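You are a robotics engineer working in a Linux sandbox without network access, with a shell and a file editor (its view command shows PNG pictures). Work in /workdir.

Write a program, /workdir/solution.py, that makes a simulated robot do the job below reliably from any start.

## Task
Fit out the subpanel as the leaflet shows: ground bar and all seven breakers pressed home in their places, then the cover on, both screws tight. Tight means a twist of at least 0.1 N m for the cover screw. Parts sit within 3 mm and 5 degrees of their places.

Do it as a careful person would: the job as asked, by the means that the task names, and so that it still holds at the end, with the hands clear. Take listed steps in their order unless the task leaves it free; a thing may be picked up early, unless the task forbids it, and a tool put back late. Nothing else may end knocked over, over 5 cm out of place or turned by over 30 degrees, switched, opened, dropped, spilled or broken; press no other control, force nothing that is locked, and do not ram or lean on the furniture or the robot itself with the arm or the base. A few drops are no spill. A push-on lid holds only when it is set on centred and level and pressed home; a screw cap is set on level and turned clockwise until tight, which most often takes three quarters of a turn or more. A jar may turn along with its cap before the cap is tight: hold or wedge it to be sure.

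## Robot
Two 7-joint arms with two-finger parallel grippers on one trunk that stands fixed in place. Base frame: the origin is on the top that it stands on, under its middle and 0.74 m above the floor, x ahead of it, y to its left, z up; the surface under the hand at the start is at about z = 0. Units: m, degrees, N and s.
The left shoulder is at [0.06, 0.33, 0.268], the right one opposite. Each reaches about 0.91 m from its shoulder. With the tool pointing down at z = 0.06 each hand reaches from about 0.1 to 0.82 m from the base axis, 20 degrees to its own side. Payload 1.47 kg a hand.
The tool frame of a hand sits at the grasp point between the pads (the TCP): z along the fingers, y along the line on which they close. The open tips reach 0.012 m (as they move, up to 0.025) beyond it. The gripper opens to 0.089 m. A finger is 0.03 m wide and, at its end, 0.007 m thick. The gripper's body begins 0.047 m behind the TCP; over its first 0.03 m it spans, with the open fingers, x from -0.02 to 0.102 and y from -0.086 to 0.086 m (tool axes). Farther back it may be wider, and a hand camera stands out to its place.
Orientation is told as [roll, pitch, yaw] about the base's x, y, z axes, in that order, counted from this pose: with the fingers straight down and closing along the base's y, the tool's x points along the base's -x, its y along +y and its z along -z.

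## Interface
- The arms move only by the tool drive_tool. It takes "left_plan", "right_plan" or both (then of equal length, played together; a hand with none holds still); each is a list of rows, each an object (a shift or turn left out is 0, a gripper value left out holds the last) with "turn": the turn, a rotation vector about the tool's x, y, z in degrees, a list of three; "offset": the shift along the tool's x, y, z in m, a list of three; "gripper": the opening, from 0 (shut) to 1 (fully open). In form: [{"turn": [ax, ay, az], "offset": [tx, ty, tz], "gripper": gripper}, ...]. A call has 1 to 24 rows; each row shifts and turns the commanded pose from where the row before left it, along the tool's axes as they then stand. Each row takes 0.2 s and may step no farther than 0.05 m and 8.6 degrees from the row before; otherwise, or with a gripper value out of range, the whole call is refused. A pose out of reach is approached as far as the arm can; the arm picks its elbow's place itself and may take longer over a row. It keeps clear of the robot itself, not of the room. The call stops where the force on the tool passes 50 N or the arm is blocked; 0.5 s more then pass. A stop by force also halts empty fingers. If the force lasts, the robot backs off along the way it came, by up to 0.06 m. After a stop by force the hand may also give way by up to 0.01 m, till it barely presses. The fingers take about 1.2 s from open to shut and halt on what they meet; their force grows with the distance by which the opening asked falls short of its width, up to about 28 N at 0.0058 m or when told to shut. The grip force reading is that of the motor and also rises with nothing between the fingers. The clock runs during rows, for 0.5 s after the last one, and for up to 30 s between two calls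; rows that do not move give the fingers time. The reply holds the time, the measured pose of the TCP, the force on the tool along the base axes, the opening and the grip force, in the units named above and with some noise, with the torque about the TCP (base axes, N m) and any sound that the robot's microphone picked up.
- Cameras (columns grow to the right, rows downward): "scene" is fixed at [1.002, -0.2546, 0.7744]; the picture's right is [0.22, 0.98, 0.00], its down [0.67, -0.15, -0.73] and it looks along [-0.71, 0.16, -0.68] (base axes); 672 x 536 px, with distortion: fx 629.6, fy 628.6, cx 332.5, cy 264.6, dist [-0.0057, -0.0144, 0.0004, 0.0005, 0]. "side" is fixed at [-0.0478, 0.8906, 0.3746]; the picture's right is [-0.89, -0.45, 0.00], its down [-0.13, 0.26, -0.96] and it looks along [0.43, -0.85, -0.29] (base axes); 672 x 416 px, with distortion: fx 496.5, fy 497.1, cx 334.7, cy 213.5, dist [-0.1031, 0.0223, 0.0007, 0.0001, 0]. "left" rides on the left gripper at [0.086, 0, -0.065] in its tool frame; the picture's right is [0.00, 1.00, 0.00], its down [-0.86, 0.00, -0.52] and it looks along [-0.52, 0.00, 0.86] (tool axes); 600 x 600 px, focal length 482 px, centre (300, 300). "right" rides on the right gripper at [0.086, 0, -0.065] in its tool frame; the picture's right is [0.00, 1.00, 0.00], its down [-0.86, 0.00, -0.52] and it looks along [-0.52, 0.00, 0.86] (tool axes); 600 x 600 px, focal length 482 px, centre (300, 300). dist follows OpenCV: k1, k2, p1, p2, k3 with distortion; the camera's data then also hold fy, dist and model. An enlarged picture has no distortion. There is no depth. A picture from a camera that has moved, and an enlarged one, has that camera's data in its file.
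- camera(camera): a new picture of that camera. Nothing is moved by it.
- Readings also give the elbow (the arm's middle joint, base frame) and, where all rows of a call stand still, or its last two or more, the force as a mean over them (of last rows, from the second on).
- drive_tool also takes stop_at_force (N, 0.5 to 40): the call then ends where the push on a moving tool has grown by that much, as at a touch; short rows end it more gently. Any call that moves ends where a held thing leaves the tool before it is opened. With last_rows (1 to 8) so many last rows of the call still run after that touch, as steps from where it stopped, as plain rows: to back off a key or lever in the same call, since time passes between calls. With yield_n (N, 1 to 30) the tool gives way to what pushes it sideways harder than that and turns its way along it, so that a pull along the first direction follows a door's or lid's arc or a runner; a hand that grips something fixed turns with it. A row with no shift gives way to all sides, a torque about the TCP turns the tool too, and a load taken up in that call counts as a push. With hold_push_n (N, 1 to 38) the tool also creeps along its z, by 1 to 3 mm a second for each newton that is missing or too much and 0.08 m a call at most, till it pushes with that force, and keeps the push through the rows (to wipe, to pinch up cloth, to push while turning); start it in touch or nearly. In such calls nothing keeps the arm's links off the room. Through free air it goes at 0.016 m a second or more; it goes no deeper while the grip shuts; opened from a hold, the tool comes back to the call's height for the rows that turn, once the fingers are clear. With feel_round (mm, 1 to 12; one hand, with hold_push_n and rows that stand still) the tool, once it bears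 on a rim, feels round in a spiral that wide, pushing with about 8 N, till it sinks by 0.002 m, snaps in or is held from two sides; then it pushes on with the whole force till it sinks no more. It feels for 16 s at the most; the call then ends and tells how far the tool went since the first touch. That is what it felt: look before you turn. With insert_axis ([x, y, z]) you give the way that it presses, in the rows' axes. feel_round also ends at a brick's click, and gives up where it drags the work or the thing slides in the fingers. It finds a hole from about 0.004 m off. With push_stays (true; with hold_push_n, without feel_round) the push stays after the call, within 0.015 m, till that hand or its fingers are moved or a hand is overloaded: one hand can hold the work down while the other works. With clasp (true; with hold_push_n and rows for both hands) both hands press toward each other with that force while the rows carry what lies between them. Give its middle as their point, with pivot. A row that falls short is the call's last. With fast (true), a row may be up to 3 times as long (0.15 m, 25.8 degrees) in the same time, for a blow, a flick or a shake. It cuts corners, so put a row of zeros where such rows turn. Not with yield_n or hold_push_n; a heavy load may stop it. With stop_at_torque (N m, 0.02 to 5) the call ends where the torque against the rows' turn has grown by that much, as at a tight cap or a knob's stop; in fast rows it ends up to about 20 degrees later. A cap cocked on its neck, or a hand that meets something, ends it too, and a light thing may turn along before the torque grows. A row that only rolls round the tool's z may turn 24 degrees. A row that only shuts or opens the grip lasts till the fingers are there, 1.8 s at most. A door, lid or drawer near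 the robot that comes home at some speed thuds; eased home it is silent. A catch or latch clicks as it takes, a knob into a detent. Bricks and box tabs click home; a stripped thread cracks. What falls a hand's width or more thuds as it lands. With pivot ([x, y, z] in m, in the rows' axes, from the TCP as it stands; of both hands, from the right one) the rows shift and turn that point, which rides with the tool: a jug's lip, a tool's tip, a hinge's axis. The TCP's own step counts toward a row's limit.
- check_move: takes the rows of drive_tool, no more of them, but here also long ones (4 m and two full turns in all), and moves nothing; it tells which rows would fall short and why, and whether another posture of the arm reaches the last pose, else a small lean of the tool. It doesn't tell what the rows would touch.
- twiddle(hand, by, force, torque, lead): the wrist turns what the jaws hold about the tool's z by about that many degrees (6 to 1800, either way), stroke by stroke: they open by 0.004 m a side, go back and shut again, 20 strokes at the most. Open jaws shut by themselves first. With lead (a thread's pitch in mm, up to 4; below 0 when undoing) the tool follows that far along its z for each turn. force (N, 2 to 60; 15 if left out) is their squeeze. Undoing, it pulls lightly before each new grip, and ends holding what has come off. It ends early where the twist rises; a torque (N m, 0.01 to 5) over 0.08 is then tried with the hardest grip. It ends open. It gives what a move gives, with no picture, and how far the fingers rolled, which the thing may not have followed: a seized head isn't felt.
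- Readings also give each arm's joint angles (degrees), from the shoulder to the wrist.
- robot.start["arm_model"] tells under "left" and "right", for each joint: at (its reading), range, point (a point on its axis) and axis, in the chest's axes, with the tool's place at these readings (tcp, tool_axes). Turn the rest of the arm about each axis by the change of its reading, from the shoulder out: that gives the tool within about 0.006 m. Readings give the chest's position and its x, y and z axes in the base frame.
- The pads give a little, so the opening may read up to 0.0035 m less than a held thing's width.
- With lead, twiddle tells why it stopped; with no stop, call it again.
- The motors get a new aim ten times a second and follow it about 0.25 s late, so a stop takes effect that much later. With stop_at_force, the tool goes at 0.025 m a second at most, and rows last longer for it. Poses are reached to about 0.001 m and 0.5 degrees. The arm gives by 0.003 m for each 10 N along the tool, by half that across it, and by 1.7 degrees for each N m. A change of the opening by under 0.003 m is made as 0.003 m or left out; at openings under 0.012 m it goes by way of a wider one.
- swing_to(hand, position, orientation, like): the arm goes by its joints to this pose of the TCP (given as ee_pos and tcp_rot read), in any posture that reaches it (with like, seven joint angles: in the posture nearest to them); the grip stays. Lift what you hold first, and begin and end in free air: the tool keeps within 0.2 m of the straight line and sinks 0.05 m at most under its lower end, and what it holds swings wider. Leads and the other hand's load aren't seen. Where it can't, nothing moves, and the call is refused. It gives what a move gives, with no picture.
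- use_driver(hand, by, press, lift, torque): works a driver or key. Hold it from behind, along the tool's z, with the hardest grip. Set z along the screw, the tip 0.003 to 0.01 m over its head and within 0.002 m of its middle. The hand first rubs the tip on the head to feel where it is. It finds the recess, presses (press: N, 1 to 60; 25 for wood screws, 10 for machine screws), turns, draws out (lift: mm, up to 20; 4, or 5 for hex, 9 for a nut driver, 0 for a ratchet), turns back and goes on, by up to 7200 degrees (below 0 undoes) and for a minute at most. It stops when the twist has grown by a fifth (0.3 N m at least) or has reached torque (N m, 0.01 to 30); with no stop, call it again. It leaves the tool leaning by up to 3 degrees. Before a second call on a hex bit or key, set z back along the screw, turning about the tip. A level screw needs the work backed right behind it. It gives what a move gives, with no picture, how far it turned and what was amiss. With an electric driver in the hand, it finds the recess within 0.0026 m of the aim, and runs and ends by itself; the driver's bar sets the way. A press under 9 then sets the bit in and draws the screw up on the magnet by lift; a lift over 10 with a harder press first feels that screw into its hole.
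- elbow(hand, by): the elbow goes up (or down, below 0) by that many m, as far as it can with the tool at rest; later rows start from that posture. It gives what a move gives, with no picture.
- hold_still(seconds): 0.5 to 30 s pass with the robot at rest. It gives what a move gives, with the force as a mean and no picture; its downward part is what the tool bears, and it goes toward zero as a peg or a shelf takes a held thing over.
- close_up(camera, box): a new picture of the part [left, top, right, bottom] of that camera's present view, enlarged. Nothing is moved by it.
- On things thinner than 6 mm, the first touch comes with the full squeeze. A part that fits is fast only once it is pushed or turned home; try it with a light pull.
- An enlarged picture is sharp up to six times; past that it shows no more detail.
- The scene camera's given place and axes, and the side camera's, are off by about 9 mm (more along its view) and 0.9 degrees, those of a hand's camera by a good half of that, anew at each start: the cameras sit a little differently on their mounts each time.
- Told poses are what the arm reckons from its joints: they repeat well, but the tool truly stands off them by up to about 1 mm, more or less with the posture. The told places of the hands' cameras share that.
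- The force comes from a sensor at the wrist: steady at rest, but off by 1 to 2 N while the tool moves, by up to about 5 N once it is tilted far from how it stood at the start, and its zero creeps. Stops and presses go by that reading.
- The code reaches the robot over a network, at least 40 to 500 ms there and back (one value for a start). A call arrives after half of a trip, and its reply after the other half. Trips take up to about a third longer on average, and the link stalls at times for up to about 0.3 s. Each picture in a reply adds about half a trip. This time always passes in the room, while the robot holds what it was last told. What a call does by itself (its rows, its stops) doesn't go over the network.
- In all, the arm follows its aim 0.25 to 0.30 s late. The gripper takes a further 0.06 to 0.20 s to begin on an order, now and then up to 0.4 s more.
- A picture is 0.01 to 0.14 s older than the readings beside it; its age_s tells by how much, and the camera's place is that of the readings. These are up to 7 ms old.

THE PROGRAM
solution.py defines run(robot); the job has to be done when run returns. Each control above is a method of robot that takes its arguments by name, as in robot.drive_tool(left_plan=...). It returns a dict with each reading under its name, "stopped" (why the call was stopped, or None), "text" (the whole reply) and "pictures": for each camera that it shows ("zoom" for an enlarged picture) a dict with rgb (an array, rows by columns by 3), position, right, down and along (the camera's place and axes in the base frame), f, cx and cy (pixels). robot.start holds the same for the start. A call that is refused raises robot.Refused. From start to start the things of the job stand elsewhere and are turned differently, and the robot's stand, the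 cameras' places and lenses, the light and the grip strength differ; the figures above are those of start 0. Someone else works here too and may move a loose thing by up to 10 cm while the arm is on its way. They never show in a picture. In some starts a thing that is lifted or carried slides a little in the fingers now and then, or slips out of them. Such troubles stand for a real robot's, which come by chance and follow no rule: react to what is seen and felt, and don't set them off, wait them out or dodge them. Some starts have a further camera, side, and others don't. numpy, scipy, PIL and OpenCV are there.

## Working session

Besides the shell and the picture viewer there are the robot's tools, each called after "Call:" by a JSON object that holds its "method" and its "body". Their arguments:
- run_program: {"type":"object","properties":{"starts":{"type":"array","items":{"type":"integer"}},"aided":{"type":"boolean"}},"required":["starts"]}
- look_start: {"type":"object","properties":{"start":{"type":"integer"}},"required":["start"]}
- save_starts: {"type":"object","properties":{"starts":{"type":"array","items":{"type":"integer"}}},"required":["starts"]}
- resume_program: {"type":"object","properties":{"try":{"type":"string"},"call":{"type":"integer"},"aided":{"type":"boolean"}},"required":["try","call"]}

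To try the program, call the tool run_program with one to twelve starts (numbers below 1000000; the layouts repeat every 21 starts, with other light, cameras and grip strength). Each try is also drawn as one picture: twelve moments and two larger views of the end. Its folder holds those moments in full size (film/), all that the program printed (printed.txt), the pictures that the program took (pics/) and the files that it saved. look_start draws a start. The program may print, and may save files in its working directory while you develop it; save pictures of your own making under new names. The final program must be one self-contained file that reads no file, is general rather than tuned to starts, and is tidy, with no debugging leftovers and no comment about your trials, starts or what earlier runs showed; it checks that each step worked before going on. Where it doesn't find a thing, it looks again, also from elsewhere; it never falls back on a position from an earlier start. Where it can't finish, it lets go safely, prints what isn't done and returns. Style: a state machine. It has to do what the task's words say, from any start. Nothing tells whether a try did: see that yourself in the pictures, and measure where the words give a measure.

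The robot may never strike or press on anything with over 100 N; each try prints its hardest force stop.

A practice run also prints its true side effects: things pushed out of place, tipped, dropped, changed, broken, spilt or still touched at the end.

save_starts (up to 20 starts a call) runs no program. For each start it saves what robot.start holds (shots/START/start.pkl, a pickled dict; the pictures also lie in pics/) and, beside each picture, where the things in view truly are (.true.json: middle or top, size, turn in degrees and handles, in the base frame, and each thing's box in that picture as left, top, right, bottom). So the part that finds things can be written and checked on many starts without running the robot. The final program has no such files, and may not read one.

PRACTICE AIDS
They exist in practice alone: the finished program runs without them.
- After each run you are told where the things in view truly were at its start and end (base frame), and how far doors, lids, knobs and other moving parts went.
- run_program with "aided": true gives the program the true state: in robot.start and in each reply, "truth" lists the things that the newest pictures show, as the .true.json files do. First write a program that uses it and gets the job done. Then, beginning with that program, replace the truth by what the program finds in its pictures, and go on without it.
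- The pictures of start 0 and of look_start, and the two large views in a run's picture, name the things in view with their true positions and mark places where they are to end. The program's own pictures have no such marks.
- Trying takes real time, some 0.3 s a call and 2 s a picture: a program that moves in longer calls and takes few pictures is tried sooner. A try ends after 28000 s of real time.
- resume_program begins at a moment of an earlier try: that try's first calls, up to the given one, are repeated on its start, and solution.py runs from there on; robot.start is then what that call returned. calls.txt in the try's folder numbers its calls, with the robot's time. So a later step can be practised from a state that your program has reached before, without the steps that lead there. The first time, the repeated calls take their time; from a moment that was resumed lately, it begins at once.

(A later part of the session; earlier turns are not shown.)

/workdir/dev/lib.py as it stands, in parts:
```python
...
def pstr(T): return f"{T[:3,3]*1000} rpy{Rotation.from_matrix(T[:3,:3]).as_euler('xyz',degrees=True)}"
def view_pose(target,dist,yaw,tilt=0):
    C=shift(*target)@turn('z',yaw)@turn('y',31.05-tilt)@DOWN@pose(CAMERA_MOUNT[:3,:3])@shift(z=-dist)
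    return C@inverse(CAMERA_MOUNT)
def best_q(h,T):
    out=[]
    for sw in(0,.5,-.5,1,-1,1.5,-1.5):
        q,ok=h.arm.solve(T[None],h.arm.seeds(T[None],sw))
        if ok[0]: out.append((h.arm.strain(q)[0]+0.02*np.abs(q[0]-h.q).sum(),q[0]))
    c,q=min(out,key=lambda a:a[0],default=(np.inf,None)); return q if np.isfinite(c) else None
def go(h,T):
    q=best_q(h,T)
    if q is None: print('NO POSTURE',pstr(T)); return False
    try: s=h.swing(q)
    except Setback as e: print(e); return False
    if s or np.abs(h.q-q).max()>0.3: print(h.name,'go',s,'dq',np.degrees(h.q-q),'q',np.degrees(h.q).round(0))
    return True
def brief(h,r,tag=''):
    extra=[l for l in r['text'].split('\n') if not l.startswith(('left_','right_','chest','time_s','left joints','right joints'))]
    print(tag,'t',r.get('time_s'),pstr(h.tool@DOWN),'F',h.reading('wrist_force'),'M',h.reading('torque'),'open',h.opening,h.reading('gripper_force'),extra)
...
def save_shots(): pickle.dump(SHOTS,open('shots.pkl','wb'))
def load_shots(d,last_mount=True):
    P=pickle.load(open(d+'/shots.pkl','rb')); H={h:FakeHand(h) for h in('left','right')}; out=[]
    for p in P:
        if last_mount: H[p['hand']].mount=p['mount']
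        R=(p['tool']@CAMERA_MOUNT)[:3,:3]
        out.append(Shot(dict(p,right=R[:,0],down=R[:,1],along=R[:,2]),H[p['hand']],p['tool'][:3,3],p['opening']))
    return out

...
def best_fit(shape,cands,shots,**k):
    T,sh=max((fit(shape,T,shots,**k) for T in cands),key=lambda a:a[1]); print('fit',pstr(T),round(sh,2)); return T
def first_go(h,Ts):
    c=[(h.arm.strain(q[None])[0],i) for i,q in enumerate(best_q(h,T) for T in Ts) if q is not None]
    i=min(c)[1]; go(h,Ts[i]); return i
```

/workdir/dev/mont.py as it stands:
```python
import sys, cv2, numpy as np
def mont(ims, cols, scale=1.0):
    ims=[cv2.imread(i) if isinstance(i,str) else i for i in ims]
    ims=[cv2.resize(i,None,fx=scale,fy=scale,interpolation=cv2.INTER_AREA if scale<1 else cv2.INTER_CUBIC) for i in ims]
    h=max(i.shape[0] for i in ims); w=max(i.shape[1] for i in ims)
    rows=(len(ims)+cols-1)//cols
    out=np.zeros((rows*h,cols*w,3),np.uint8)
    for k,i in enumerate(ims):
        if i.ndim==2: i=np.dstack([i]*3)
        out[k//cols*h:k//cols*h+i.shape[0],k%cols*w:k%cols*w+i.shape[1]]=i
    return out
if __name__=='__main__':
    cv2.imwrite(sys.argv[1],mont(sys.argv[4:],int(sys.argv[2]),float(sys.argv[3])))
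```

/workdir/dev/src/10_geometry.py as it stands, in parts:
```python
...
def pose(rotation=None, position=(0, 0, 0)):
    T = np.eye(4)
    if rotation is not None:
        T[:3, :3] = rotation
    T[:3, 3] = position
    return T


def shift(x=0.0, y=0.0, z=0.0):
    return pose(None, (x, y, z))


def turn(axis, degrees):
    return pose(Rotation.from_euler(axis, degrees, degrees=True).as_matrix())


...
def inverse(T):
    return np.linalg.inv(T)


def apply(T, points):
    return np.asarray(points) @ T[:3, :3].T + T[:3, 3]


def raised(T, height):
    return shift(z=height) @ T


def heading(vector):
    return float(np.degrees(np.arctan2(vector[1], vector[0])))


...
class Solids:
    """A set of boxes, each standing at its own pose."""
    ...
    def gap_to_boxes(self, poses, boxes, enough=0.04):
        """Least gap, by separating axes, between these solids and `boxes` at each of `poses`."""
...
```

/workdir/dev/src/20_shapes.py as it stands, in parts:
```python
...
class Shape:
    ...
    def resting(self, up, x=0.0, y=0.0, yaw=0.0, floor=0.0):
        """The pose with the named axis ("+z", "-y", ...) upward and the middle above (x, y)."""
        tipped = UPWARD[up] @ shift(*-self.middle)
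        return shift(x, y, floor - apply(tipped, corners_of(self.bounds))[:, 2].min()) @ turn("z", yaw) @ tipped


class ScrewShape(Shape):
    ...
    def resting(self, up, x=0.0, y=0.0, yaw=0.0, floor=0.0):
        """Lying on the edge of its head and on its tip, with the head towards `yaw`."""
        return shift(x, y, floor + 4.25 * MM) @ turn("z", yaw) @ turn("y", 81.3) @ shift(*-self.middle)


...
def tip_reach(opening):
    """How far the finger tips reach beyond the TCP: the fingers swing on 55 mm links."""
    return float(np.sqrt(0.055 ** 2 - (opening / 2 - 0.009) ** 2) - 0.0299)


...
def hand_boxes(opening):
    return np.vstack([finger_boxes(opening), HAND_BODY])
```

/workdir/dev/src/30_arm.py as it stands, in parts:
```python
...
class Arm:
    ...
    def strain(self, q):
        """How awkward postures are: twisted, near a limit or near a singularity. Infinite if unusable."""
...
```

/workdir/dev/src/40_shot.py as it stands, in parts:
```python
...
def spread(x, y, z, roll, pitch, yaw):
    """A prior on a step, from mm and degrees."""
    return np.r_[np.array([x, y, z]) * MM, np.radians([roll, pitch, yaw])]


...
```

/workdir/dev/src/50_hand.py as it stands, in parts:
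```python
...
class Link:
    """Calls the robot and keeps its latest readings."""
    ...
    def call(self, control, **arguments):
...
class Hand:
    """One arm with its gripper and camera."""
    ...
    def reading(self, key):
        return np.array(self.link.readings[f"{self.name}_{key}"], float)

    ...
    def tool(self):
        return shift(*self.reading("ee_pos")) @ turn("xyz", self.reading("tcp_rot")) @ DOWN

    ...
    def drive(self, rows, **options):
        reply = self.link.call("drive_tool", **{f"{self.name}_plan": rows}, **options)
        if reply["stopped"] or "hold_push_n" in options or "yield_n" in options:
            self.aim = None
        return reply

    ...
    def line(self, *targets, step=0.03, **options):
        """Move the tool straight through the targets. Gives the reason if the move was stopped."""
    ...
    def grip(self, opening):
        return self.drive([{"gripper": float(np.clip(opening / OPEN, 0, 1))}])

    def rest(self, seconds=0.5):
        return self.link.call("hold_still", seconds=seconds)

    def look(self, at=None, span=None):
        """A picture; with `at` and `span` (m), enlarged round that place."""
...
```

View /workdir/v/a.png

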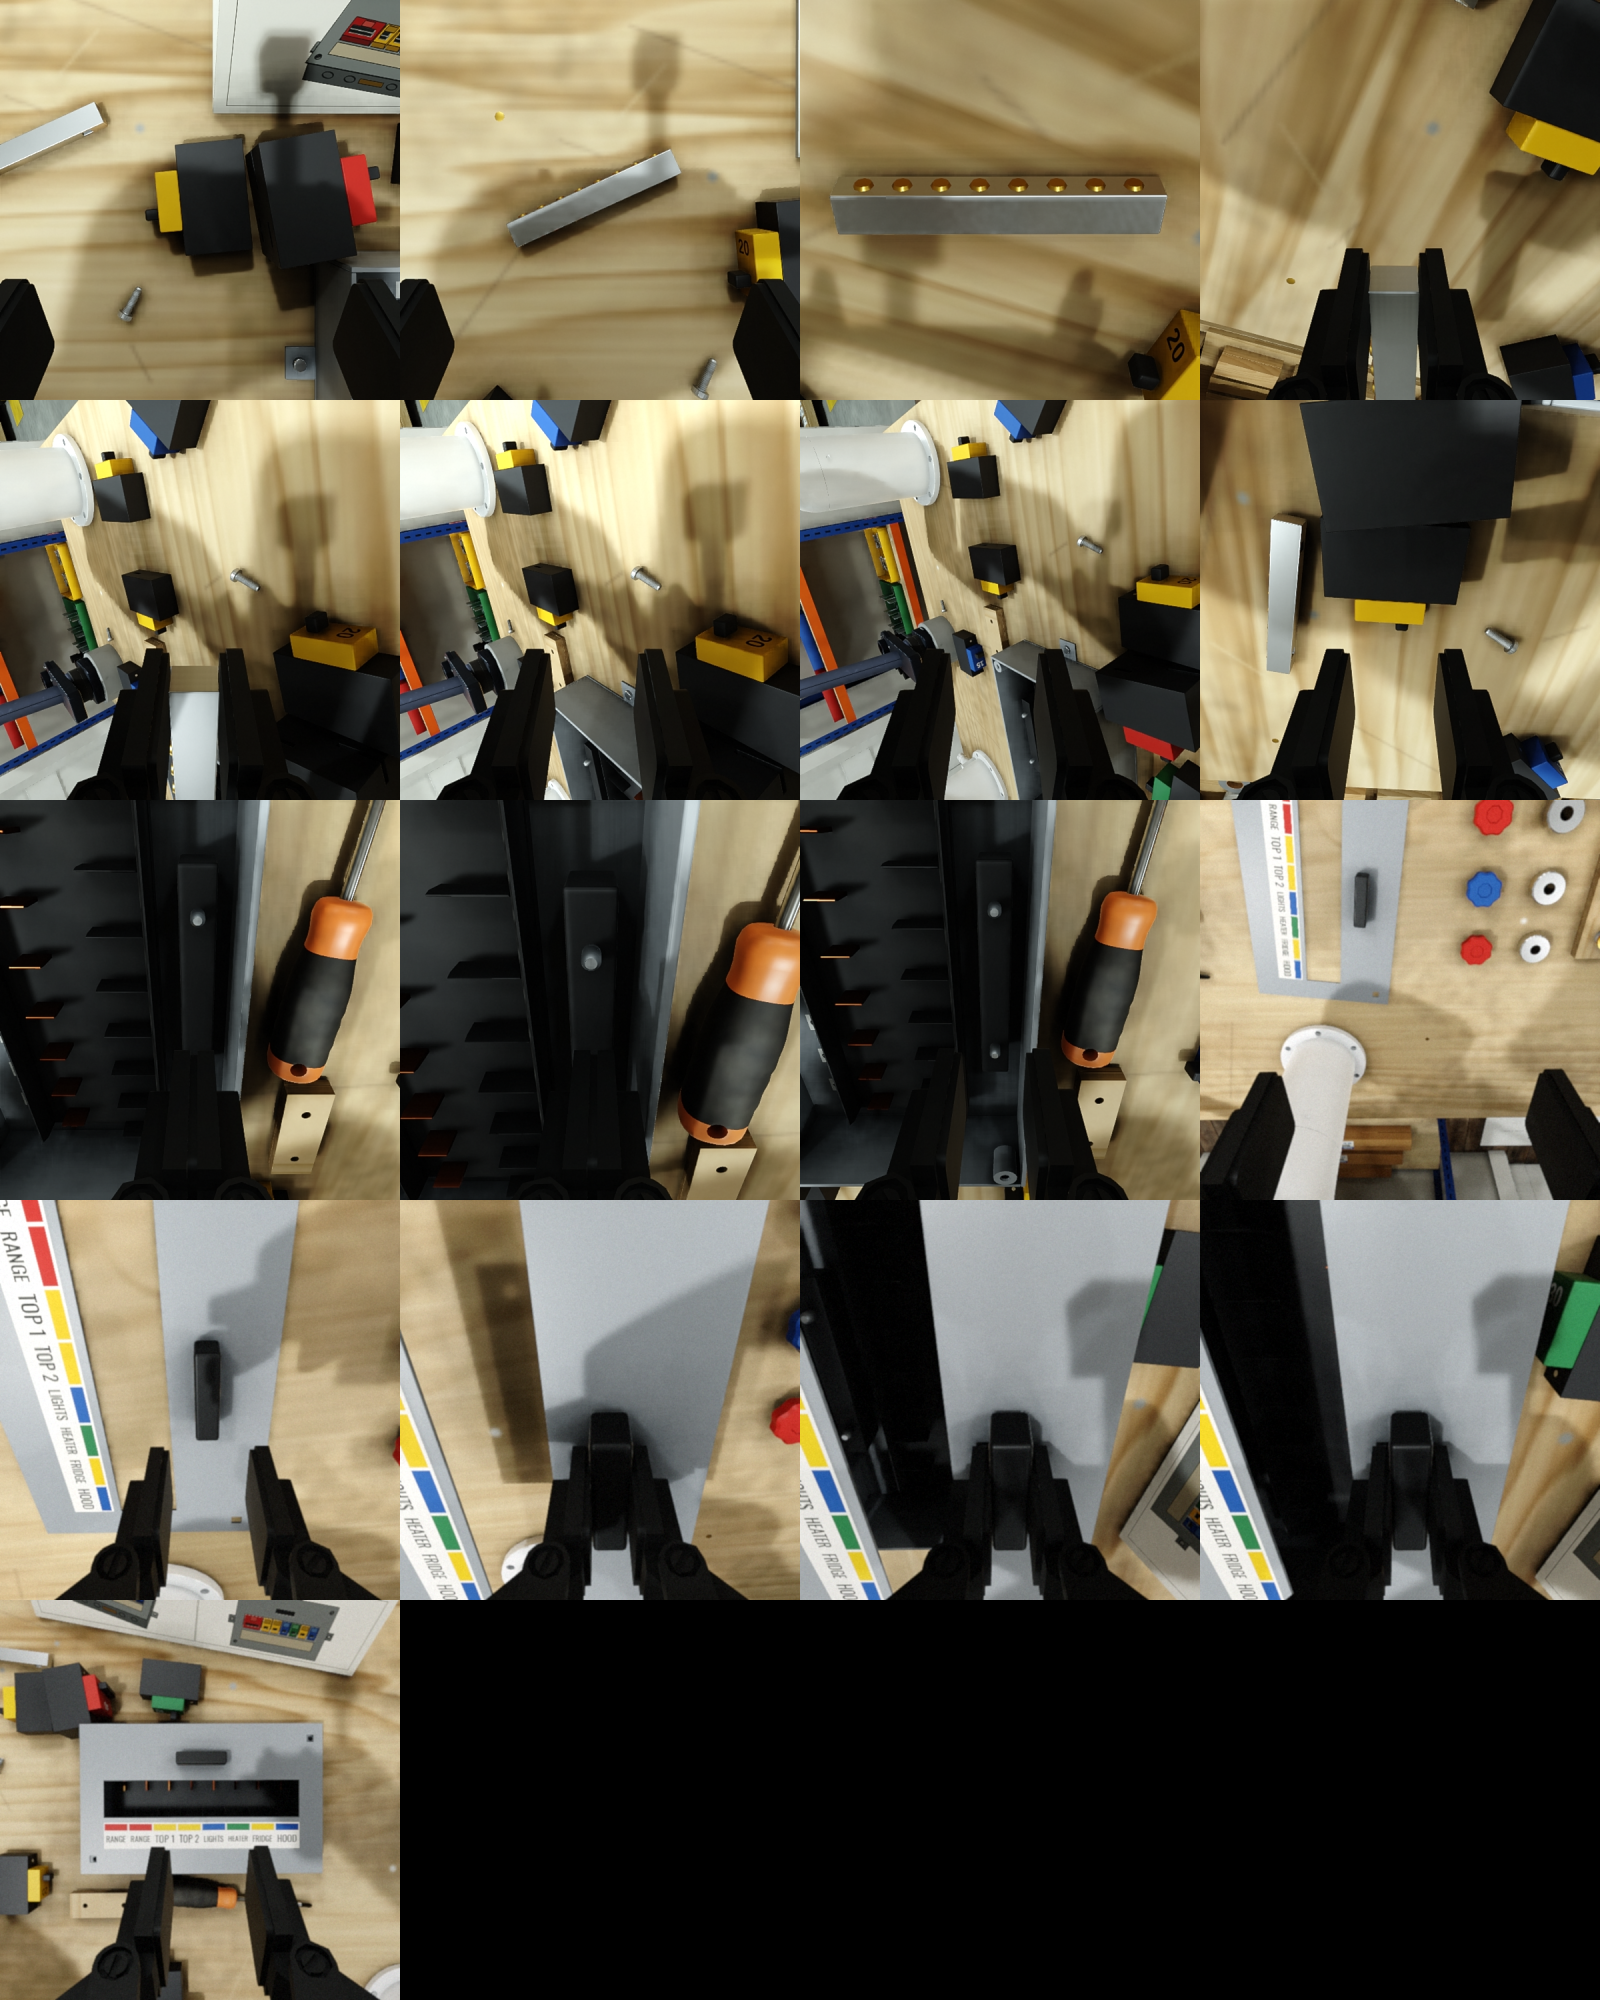

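```bash
cd /workdir; cp solution.py dev/t_bar_cover.py; tail -5 runs/008_start3/calls.txt | cut -c1-200; ls runs/008_start3; cat > solution.py <<'E'
import sys; sys.path.insert(0,'/workdir/dev')
from lib import *
def run(robot):
    try: main(robot)
    finally: save_shots()
def frame(point,z,y):
    return pose(np.array([np.cross(y,z),y,z],float).T,point)
def main(robot):
    st=pickle.load(open('/workdir/dev/state3.pkl','rb')); now=robot.start; robot.start=st['start']
    link=Link(robot); L=Hand(link,'left'); R=Hand(link,'right'); L.mount=st['L']; R.mount=st['R']; P=st['P']; PR=st['PR']; L.rest()
    cover=SHAPES['cover']; screw=SHAPES['screw']; seat=PR@shift(z=.058)
    go(R,view_pose((.345,-.06,0),.42,180)); s=R.look(); C,sh=fit(cover,seat,[s]); print('cover',pstr(inverse(seat)@C),sh)
    G=shift(.045,0,.004+tip_reach(.013))@turn('z',-90)@DOWN
    go(R,raised(C@G,.05)); R.line(C@G); R.grip(0); R.line(raised(C@G,.006),raised(seat@G,.006),raised(seat@G,-.0005),step=.003); R.grip(.03); R.line(raised(seat@G,.08))
    go(R,view_pose((.345,-.06,0),.42,180)); s=R.look(); C,sh=fit(cover,seat,[s]); print('cover',pstr(inverse(seat)@C),sh)
    go(R,shift(.3,-.45,.3)@turn('z',180)@DOWN)
    go(L,view_pose((.39,.209,0),.2,180)); L.grip(.03); s=L.look((.39,.209,0),.06)
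    S=best_fit(screw,[screw.resting('',.39,.209,a) for a in range(0,360,30)],[s])
    head=apply(S,(0,0,.022)); d=S[:3,2]*(1,1,0); d/=np.linalg.norm(d)
    at=head*(1,1,0)+d*.0105+(0,0,.001+tip_reach(.011))
    Ts=[frame(at,(0,0,-1),f*np.cross(d,(0,0,1))) for f in(1,-1)]
    T=Ts[first_go(L,[raised(T,.05) for T in Ts])]; L.line(T); brief(L,L.grip(0),'grip'); L.line(raised(T,.12)); G1=inverse(S)@T
    s=L.look(apply(L.tool@inverse(G1),screw.middle),.05); Sh,sh=fit(screw,s.tool@inverse(G1),[s],spread(2,2,2,5,5,5)); print('inhand',pstr(G1@inverse(s.tool)@Sh),sh)
    # handover 1
    H=shift(.33,.03,.25)@turn('z',90-heading(d))@pose(S[:3,:3])
    go(L,H@G1)
    opts=[]
    for a in range(0,360,90):
        G2=shift(z=.010-tip_reach(.006))@turn('z',a); q=best_q(R,H@G2)
        gap=Solids([(H@G1,hand_boxes(.011))]).gap_to_boxes((H@G2)[None],hand_boxes(.02)).min()
        print(a,gap,None if q is None else (R.arm.strain(q[None]),np.degrees(q)))
        if q is not None and gap>.003: opts.append((R.arm.strain(q[None])[0],a,G2))
    G2=min(opts)[2]; R.grip(.02); go(R,H@G2@shift(z=-.08)); R.look()
    for back in(.05,.03,.02,.01,.005,0):
        print(back,R.line(H@G2@shift(z=-back)),pstr(inverse(H@G2)@R.tool),R.reading('wrist_force'))
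    R.look(); L.look(); brief(R,R.grip(0),'vice'); brief(L,L.grip(.03),'open'); print(L.line(L.tool@shift(z=-.08))); R.look(apply(H,screw.middle),.05)
    G3=shift(z=.0195+tip_reach(.011))@turn('z',heading(G2[:3,0])+90)@turn('x',180); c=[G3,G3@turn('z',180)]
    G3=c[first_go(L,[H@g@shift(z=-.08) for g in c])]; L.grip(.022); L.look(apply(H,screw.middle),.05)
    for back in(.03,.02,.01,.005,0):
        print(back,L.line(H@G3@shift(z=-back)),pstr(inverse(H@G3)@L.tool),L.reading('wrist_force'))
    L.look(apply(H,screw.middle),.05); brief(L,L.grip(0),'take'); brief(R,R.grip(.02),'open'); print(R.line(R.tool@shift(z=-.08)))
    s=L.look(apply(H,screw.middle),.05); Sh,sh=fit(screw,s.tool@inverse(G3),[s],spread(2,2,2,3,3,3)); print('inhand',pstr(G3@inverse(s.tool)@Sh),sh)
    go(R,shift(.3,-.45,.3)@turn('z',180)@DOWN)
    boss=apply(P,(*BOSSES[0],.058)); go(L,shift(*boss)@shift(z=.03+.0195+tip_reach(.011))@turn('z',180)@DOWN)
    L.look(boss+(0,0,.02),.08); L.look(apply(L.tool@inverse(G3),screw.middle),.05)
E
```

```text
84 120.6 s drive_tool
85 121.9 s drive_tool
86 124.9 s swing_to
87 125.0 s camera
88 127.8 s swing_to
calls.txt
film
film.png
pics
printed.txt
shots.pkl
solution.py
```

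Call:
{"method": "resume_program", "body": {"try": "008_start3", "call": 89}}

```text
refused: call: 1 to 88 in that try
```

Call:
{"method": "resume_program", "body": {"try": "008_start3", "call": 88}}

```text
start 3: the program ran to its end; ended at 194 s after 53 calls; force stops 0; side effects: pb screw1 is still touched; picture: runs/009_start3/film.png
truly, at the start (base frame, m): steel cover middle [0.304, -0.36, 0.011], turned 173.0 degrees; red double breaker middle [0.467, 0.086, 0.027], turned 51.0 degrees; yellow breaker middle [0.238, 0.171, 0.013], turned 6.0 degrees; yellow breaker middle [0.465, 0.163, 0.013], turned -168.0 degrees; blue breaker middle [0.116, 0.006, 0.013], turned 98.0 degrees; green breaker middle [0.483, -0.019, 0.013], turned -90.0 degrees; yellow breaker middle [0.225, 0.302, 0.013], turned -178.0 degrees; blue breaker middle [0.333, 0.343, 0.013], turned -38.0 degrees; ground bar middle [0.503, 0.28, 0.006], turned 115.0 degrees; cover screw middle [0.021, 0.077, 0.004], turned 174.0 degrees; cover screw middle [0.39, 0.209, 0.004], turned 33.0 degrees; subpanel leaflet middle [0.624, -0.06, 0.133], turned -90.0 degrees; subpanel screwdriver middle [0.215, -0.102, 0.015], turned -96.0 degrees; screw block middle [0.208, 0.068, 0.007], turned -90.0 degrees
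truly, at the end (base frame, m): steel cover middle [0.345, -0.06, 0.069], turned -90.0 degrees; red double breaker middle [0.467, 0.086, 0.027], turned 51.0 degrees; yellow breaker middle [0.238, 0.171, 0.013], turned 6.0 degrees; yellow breaker middle [0.468, 0.163, 0.013], turned -172.0 degrees; blue breaker middle [0.116, 0.006, 0.013], turned 98.0 degrees; green breaker middle [0.483, -0.019, 0.013], turned -90.0 degrees; yellow breaker middle [0.225, 0.302, 0.013], turned -178.0 degrees; blue breaker middle [0.333, 0.343, 0.013], turned -38.0 degrees; ground bar middle [0.534, 0.193, 0.006], turned -98.0 degrees; cover screw middle [0.021, 0.077, 0.004], turned 174.0 degrees; cover screw middle [0.277, 0.065, 0.102], turned -75.0 degrees; screw block middle [0.208, 0.068, 0.007], turned -90.0 degrees; subpanel screwdriver middle [0.215, -0.102, 0.015], turned -96.0 degrees; blue handwheel middle [0.31, -0.537, 0.01], turned -90.0 degrees; red handwheel middle [0.24, -0.537, 0.01], turned -90.0 degrees; red handwheel middle [0.38, -0.537, 0.01], turned -90.0 degrees
cover [-0.09  1.04  0.01] rpy[0.   0.   0.06] 0.644927536231884
cover [-0.03 -0.08  0.01] rpy[0.   0.   0.14] 0.6485507246376812
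fit [400.41 203.77   2.44] rpy[ -0.    81.3  152.16] 0.43
grip t 156.2 [373.  218.6  25.7] rpy[  0.2  -0.2 152.3] F [0.  0.1 0.3] M [-0.02  0.    0.  ] open 0.0103 27.9 ['stops so far: 2']
inhand [-0.74 -0.72  0.06] rpy[-0.96  1.44 -0.11] 0.17857142857142858
0 0.006017830120474127 (array([0.78]), array([ 20.42,  -0.88,   0.17, 157.  , 112.3 ,  89.86,  22.27]))
90 0.006888543141612904 (array([0.89]), array([ 20.42,  -0.88,   0.17, 157.  , 112.3 ,  89.86, 112.27]))
180 0.006017830120474127 (array([1.26]), array([  20.42,   -0.88,    0.17,  157.01,  112.3 ,   89.86, -157.74]))
270 0.006888543141612904 (array([0.81]), array([ 20.42,  -0.89,   0.17, 157.01, 112.3 ,  89.86, -67.73]))
0.05 None [  0.05   0.6  -49.68] rpy[ 0.02 -0.1   0.21] [-2.5  2.5  0.9]
0.03 None [ -0.13   0.3  -29.72] rpy[ 0.01 -0.1   0.17] [-2.4  2.8  1.1]
0.02 None [ -0.12   0.2  -19.71] rpy[ 0.11 -0.1   0.18] [-2.4  2.6  0.7]
0.01 None [ 0.19  0.3  -9.74] rpy[ 0.11 -0.1   0.18] [-1.9  2.4  0.8]
0.005 None [ 0.05  0.3  -4.76] rpy[ 0.01 -0.1   0.18] [-2.3  2.5  1.1]
0 None [-0.25 -0.4  -0.06] rpy[ 0.11 -0.1   0.17] [-2.2  2.6  0.6]
vice t 171.2 [329.7  15.3 248.1] rpy[178.6 -81.2 -88.6] F [-4.3  2.4  1.5] M [-0.14  0.03 -0.3 ] open 0.0048 26.5 ['stops so far: 2']
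open t 172.5 [330.2  62.9 272.5] rpy[ 0.   0.2 90. ] F [-0.1  0.   0.2] M [-0.01 -0.01  0.  ] open 0.0295 0.0 ['stops so far: 2']
None
0.03 None [  0.     0.07 -30.38] rpy[-0.1  -0.11 -0.08] [ 0.  -0.1  0.3]
0.02 None [  0.2    0.15 -19.98] rpy[-0.1  -0.11 -0.08] [-0.1 -0.1  0.2]
0.01 None [ -0.1    0.42 -10.3 ] rpy[-0.1  -0.11 -0.08] [-0.1 -0.1  0. ]
0.005 None [ 0.4  -0.28 -4.94] rpy[-0.1  -0.11 -0.08] [ 0.3 -0.2  0.3]
0 None [ 0.7  -0.13 -0.  ] rpy[-0.1  -0.11 -0.08] [0.3 0.3 0.2]
take t 184.9 [330.6  74.4 255.9] rpy[ 81.2  -0.1 179.9] F [0.5 0.4 0.3] M [0.12 0.05 0.02] open 0.0103 28.1 ['stops so far: 2']
open t 186.1 [329.9  15.5 247.9] rpy[-178.5  -81.3  -91.5] F [-2.2  2.4  1. ] M [-0.12  0.02 -0.31] open 0.0199 0.0 ['stops so far: 2']
None
inhand [-0.25  0.75  0.4 ] rpy[-0.12 -0.16  0.03] 0.36486486486486486
```

```bash
cd /workdir; cat >> dev/lib.py <<'E'
def sheet(S,out='v/a.png',cols=4,size=400,items=None):
    ims=[cv2.resize(s.rgb[:,:,::-1] if hasattr(s,'rgb') else s,(size,size),interpolation=cv2.INTER_AREA) for s in S]
    ims=[np.ascontiguousarray(im) for im in ims]
    for k,im in enumerate(ims): cv2.putText(im,str(k if items is None else items[k]),(4,16),0,.5,(0,255,255),1,cv2.LINE_AA)
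    while len(ims)%cols: ims.append(np.zeros_like(ims[0]))
    cv2.imwrite(out,np.vstack([np.hstack(ims[i:i+cols]) for i in range(0,len(ims),cols)]))
E
tail -2 runs/009_start3/calls.txt; python3 - <<'E'
import sys; sys.path.insert(0,'dev')
from lib import *
S=load_shots('runs/009_start3'); sheet(S[1:])
E
```

```text
140 193.4 s close_up
141 193.6 s close_up
```

View /workdir/v/a.png

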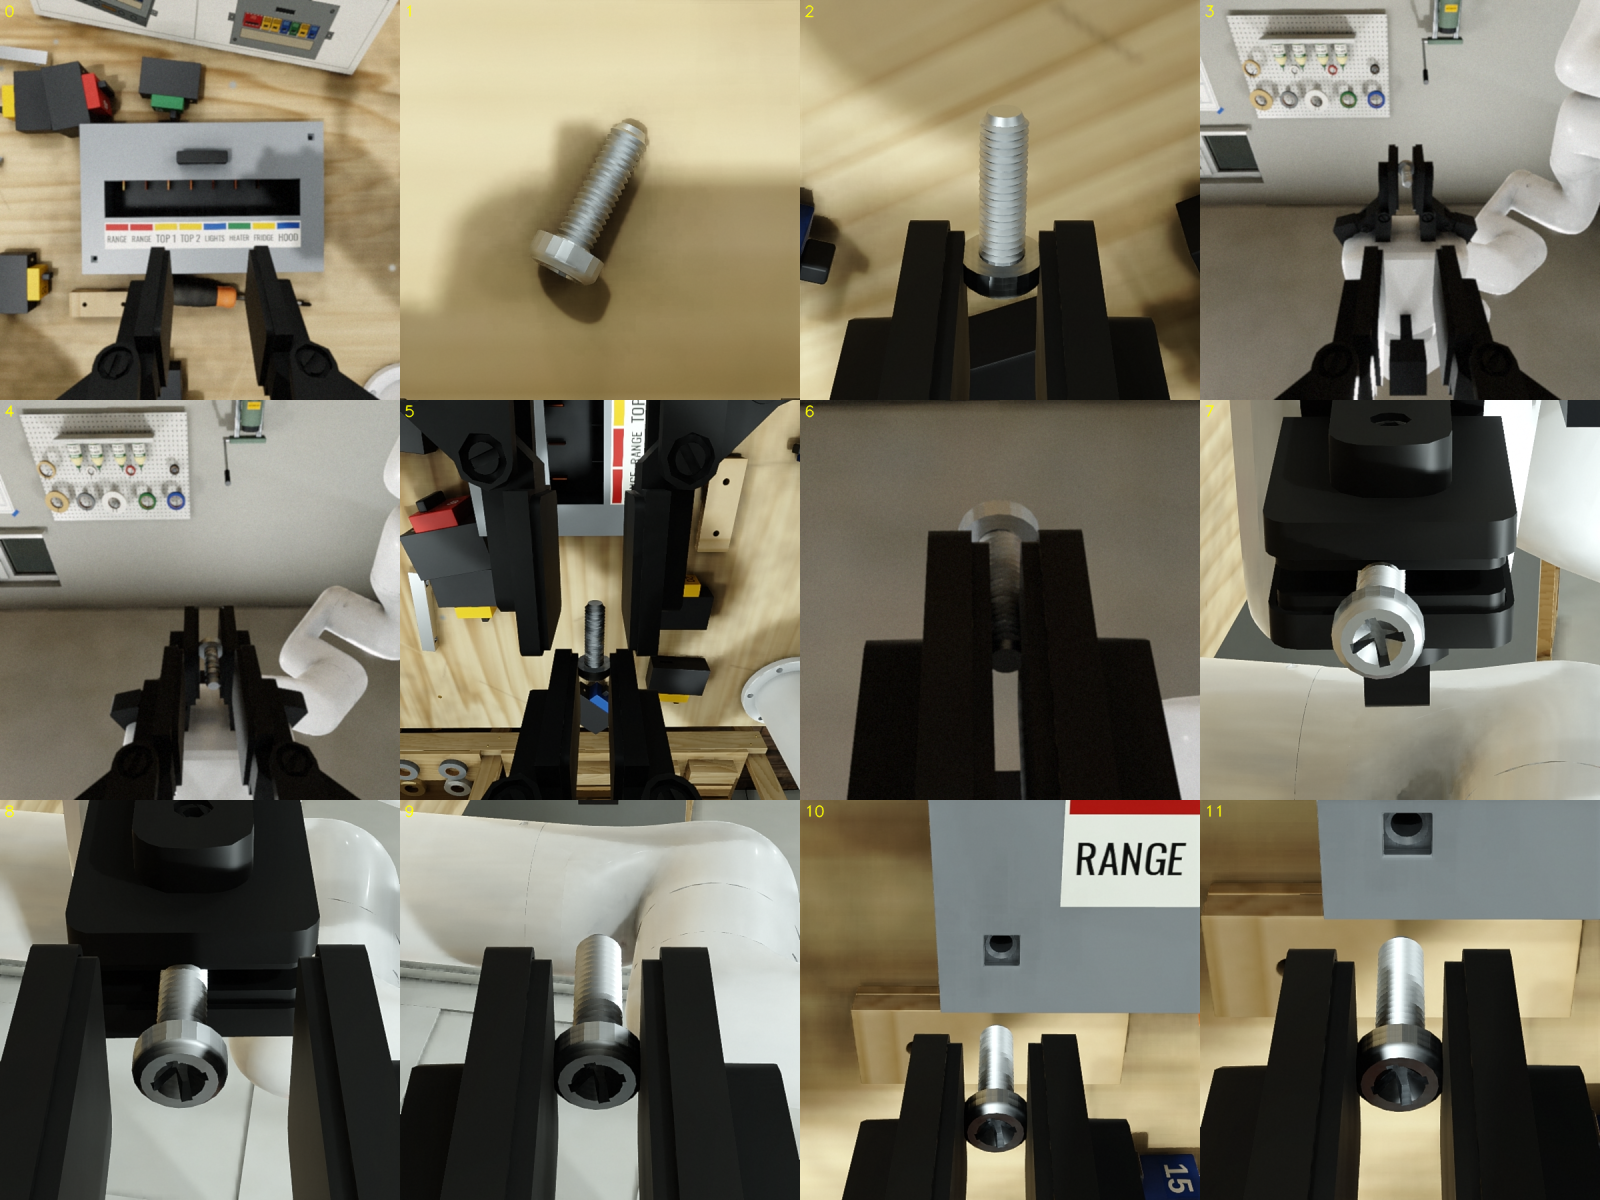

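```bash
cd /workdir; cp solution.py dev/t_screw_hand.py
cat > solution.py <<'E'
import sys; sys.path.insert(0,'/workdir/dev')
from lib import *
def run(robot):
    try: main(robot)
    finally: save_shots()
def main(robot):
    st=pickle.load(open('/workdir/dev/state3.pkl','rb')); now=robot.start; robot.start=st['start']
    link=Link(robot); L=Hand(link,'left'); R=Hand(link,'right'); L.mount=st['L']; R.mount=st['R']; P=st['P']; PR=st['PR']; L.rest()
    boss=apply(P,(*BOSSES[0],.058)); T=shift(*boss)@shift(z=.0195+tip_reach(.011))@turn('z',180)@DOWN
    L.line(raised(T,.005)); L.look(boss+(0,0,.01),.06)
    for k in range(16):
        r=L.drive([{'offset':[0,0,.001]}]+[{}]*2); F=L.reading('wrist_force'); print(f'h={(L.tool[2,3]-T[2,3])*1000:.1f}',(L.tool[:2,3]-T[:2,3])*1000,F,r['text'].split('\n')[-1])
        if r['stopped'] or abs(F[2])>4: break
    L.look(boss+(0,0,.01),.06)
    r=link.call('twiddle',hand='left',by=360,force=15,torque=.15,lead=1); print(r['text']); print(r.keys()); L.look(boss+(0,0,.01),.06); print(f'h={(L.tool[2,3]-T[2,3])*1000:.1f}')
    for k in range(4):
        r=link.call('twiddle',hand='left',by=1800,force=15,torque=.15,lead=1); brief(L,r,f'h={(L.tool[2,3]-T[2,3])*1000:.1f}'); L.look(boss+(0,0,.01),.06)
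        if r['stopped']: break
E
```

```text
(no output)
```

Call:
{"method": "resume_program", "body": {"try": "009_start3", "call": 141}}

```text
start 3: the program ran to its end; ended at 380 s after 26 calls; force stops 0; side effects: pb cover is still touched; picture: runs/010_start3/film.png
truly, at the start (base frame, m): steel cover middle [0.304, -0.36, 0.011], turned 173.0 degrees; red double breaker middle [0.467, 0.086, 0.027], turned 51.0 degrees; yellow breaker middle [0.238, 0.171, 0.013], turned 6.0 degrees; yellow breaker middle [0.465, 0.163, 0.013], turned -168.0 degrees; blue breaker middle [0.116, 0.006, 0.013], turned 98.0 degrees; green breaker middle [0.483, -0.019, 0.013], turned -90.0 degrees; yellow breaker middle [0.225, 0.302, 0.013], turned -178.0 degrees; blue breaker middle [0.333, 0.343, 0.013], turned -38.0 degrees; ground bar middle [0.503, 0.28, 0.006], turned 115.0 degrees; cover screw middle [0.021, 0.077, 0.004], turned 174.0 degrees; cover screw middle [0.39, 0.209, 0.004], turned 33.0 degrees; subpanel leaflet middle [0.624, -0.06, 0.133], turned -90.0 degrees; subpanel screwdriver middle [0.215, -0.102, 0.015], turned -96.0 degrees; screw block middle [0.208, 0.068, 0.007], turned -90.0 degrees
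truly, at the end (base frame, m): steel cover middle [0.345, -0.06, 0.069], turned -90.0 degrees; red double breaker middle [0.467, 0.086, 0.027], turned 51.0 degrees; yellow breaker middle [0.238, 0.171, 0.013], turned 6.0 degrees; yellow breaker middle [0.468, 0.163, 0.013], turned -172.0 degrees; blue breaker middle [0.116, 0.006, 0.013], turned 98.0 degrees; green breaker middle [0.483, -0.019, 0.013], turned -90.0 degrees; yellow breaker middle [0.225, 0.302, 0.013], turned -178.0 degrees; blue breaker middle [0.333, 0.343, 0.013], turned -38.0 degrees; ground bar middle [0.534, 0.193, 0.006], turned -98.0 degrees; cover screw middle [0.021, 0.077, 0.004], turned 174.0 degrees; cover screw middle [0.276, 0.065, 0.052], turned 66.0 degrees; screw block middle [0.208, 0.068, 0.007], turned -90.0 degrees; subpanel screwdriver middle [0.215, -0.102, 0.015], turned -96.0 degrees; blue handwheel middle [0.31, -0.537, 0.01], turned -90.0 degrees; red handwheel middle [0.24, -0.537, 0.01], turned -90.0 degrees; red handwheel middle [0.38, -0.537, 0.01], turned -90.0 degrees
 0.  0.2] stops so far: 2
h=2.8 [-0.54 -0.48] [-0.1  0.1  0.4] stops so far: 2
h=1.9 [-0.44 -0.68] [0.  0.2 0.3] stops so far: 2
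h=0.6 [-0.44 -0.58] [0.  0.  0.2] stops so far: 2
h=-0.3 [-0.44 -0.58] [ 0.  -0.1  0.4] stops so far: 2
h=-1.6 [-0.34 -0.58] [0.2 0.1 0.5] stops so far: 2
h=-2.5 [-0.44 -0.38] [-0.1  0.   0.3] stops so far: 2
h=-3.0 [-0.24 -0.18] [-0.1  0.4  0.3] stops so far: 2
h=-3.8 [-0.14 -0.28] [0.1 0.6 0.3] stops so far: 2
h=-5.1 [-0.24 -0.18] [0.  0.4 0.1] stops so far: 2
h=-6.1 [-0.24 -0.28] [0.  0.2 0.2] stops so far: 2
h=-7.3 [-0.14 -0.18] [0.3 0.2 0.1] stops so far: 2
h=-8.3 [-0.24 -0.18] [0.2 0.  0. ] stops so far: 2
h=-9.4 [-0.04 -0.08] [ 0.1 -0.1  0. ] stops so far: 2
h=-10.5 [-0.34  0.02] [0.3 0.1 0.2] stops so far: 2
h=-11.5 [-0.44 -0.18] [ 0.1 -0.1  0.2] stops so far: 2
time_s: 234.3
left_ee_pos: [0.2765, 0.0647, 0.0894]
left_tcp_rot: [0.0, 0.0, -0.3]
left_wrist_force: [-0.2, 0.2, 0.0]
left_mean force: [-0.09, 0.04, 0.07]
left_torque: [-0.02, -0.01, 0.0]
left_opening: 0.0173
left_gripper_force: 0.1
left_joint angles: [58.4, -10.1, -7.9, 153.6, -2.2, 36.5, -127.9]
left_elbow: [0.066, 0.334, 0.566]
right_ee_pos: [0.3, -0.4502, 0.3003]
right_tcp_rot: [0.0, 0.0, -179.8]
right_wrist_force: [0.3, 0.8, 0.5]
right_mean force: [0.17, 0.64, 0.58]
right_torque: [-0.13, 0.04, -0.01]
right_opening: 0.0199
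right_gripper_force: 0.0
right_joint angles: [-27.4, -42.1, 0.6, 140.6, 0.4, 81.6, -27.2]
right_elbow: [-0.0801, -0.257, 0.5211]
chest position: [0.0001, 0.0001, 0.2679]
chest axes: [[1.0, 0.0, 0.0], [0.0, 1.0, 0.0], [0.0, 0.0, 1.0]]
stops so far: 2
fingers rolled: 360.0
strokes: 3
dict_keys(['stopped', 'text', 'time_s', 'left_ee_pos', 'left_tcp_rot', 'left_wrist_force', 'left_mean force', 'left_torque', 'left_opening', 'left_gripper_force', 'left_joint angles', 'left_elbow', 'right_ee_pos', 'right_tcp_rot', 'right_wrist_force', 'right_mean force', 'right_torque', 'right_opening', 'right_gripper_force', 'right_joint angles', 'right_elbow', 'chest position', 'chest axes', 'stops so far', 'fingers rolled', 'strokes', 'pictures'])
h=-12.2
h=-15.6 t 303.0 [275.9  64.8  86. ] rpy[  0.    0.7 -30.7] F [-0.1  0.  -0.1] M [-0.01  0.01  0.01] open 0.0161 0.0 ['stops so far: 2', 'fingers rolled: 1110.0', 'strokes: 7']
h=-16.8 t 380.2 [276.7  64.3  84.8] rpy[ 0.9 -0.8 86.5] F [ 0.2 -0.2  0.7] M [-0.01  0.03  0.  ] open 0.0163 0.1 ['stops so far: 2', 'fingers rolled: 1018.0', 'strokes: 8', 'stopped: the twist at the wrist rose to the torque asked for']
```

```bash
cd /workdir; ls -l --time-style=full-iso runs/010_start3/ runs/010_start3/pics | cut -c25-120; tail -12 runs/010_start3/calls.txt; python3 - <<'E'
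import sys; sys.path.insert(0,'dev')
from lib import *
S=load_shots('runs/010_start3'); sheet(S,cols=5,size=320)
st=pickle.load(open('dev/state3.pkl','rb')); print(st['start']['arm_model']['left']['range'])
E
```

```text
    3432 1970-01-01 00:00:00.000000000 +0000 calls.txt
    4096 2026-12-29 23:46:35.419006602 +0000 film
 1505446 1970-01-01 00:00:00.000000000 +0000 film.png
    4096 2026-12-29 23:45:55.703118246 +0000 pics
    2524 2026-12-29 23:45:54.750137814 +0000 printed.txt
 5402531 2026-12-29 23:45:55.719240857 +0000 shots.pkl
    1202 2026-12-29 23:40:19.646933940 +0000 solution.py



    199 1970-01-01 00:00:00.000000000 +0000 170_zoom.json
 346693 1970-01-01 00:00:00.000000000 +0000 170_zoom.png
    195 1970-01-01 00:00:00.000000000 +0000 173_zoom.json
 353408 1970-01-01 00:00:00.000000000 +0000 173_zoom.png
    196 1970-01-01 00:00:00.000000000 +0000 192_zoom.json
 344882 1970-01-01 00:00:00.000000000 +0000 192_zoom.png
    193 1970-01-01 00:00:00.000000000 +0000 195_zoom.json
 335752 1970-01-01 00:00:00.000000000 +0000 195_zoom.png
    201 1970-01-01 00:00:00.000000000 +0000 198_zoom.json
 374151 1970-01-01 00:00:00.000000000 +0000 198_zoom.png
    198 1970-01-01 00:00:00.000000000 +0000 201_zoom.json
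 347236 1970-01-01 00:00:00.000000000 +0000 201_zoom.png
156 210.6 s drive_tool
157 211.8 s drive_tool
158 213.1 s drive_tool
159 214.3 s drive_tool
160 215.5 s drive_tool
161 215.7 s close_up
162 234.3 s twiddle
163 234.4 s close_up
164 303.0 s twiddle
165 303.1 s close_up
166 380.2 s twiddle
167 380.3 s close_up
[[-175.0, 175.0], [-116.0, 118.0], [-175.0, 175.0], [-3.0, 181.0], [-175.0, 175.0], [-95.0, 178.0], [-175.0, 175.0]]
```

View /workdir/v/a.png

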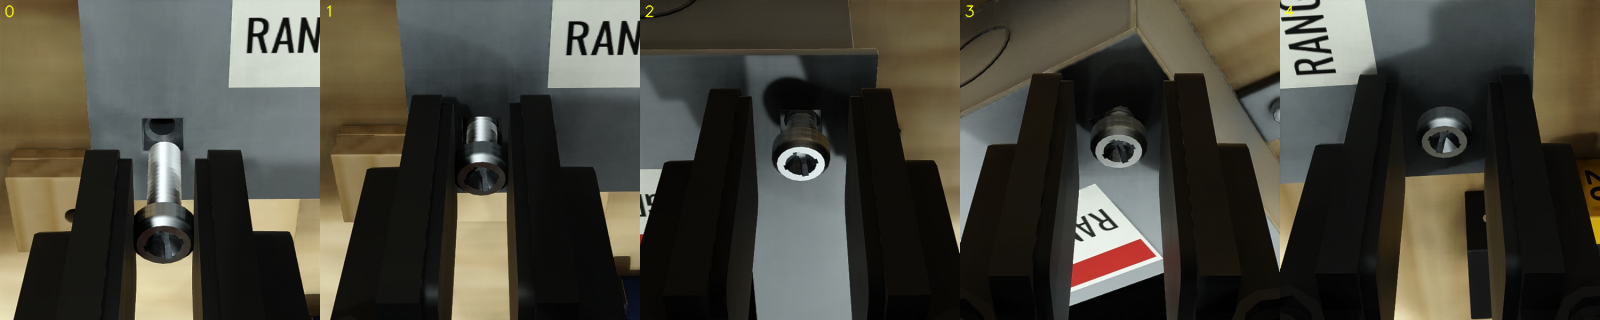

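```bash
cd /workdir
python3 - <<'E'
import cv2,numpy as np
ims=[cv2.resize(cv2.imread(f'shots/{n}/pics/000_scene.png'),(533,425),interpolation=cv2.INTER_AREA) for n in (4,5,15,17,18,2,6,8,9)]
cv2.imwrite('v/a.png',np.vstack([np.hstack(ims[i:i+3]) for i in range(0,9,3)]))
E
```

```text
(no output)
```

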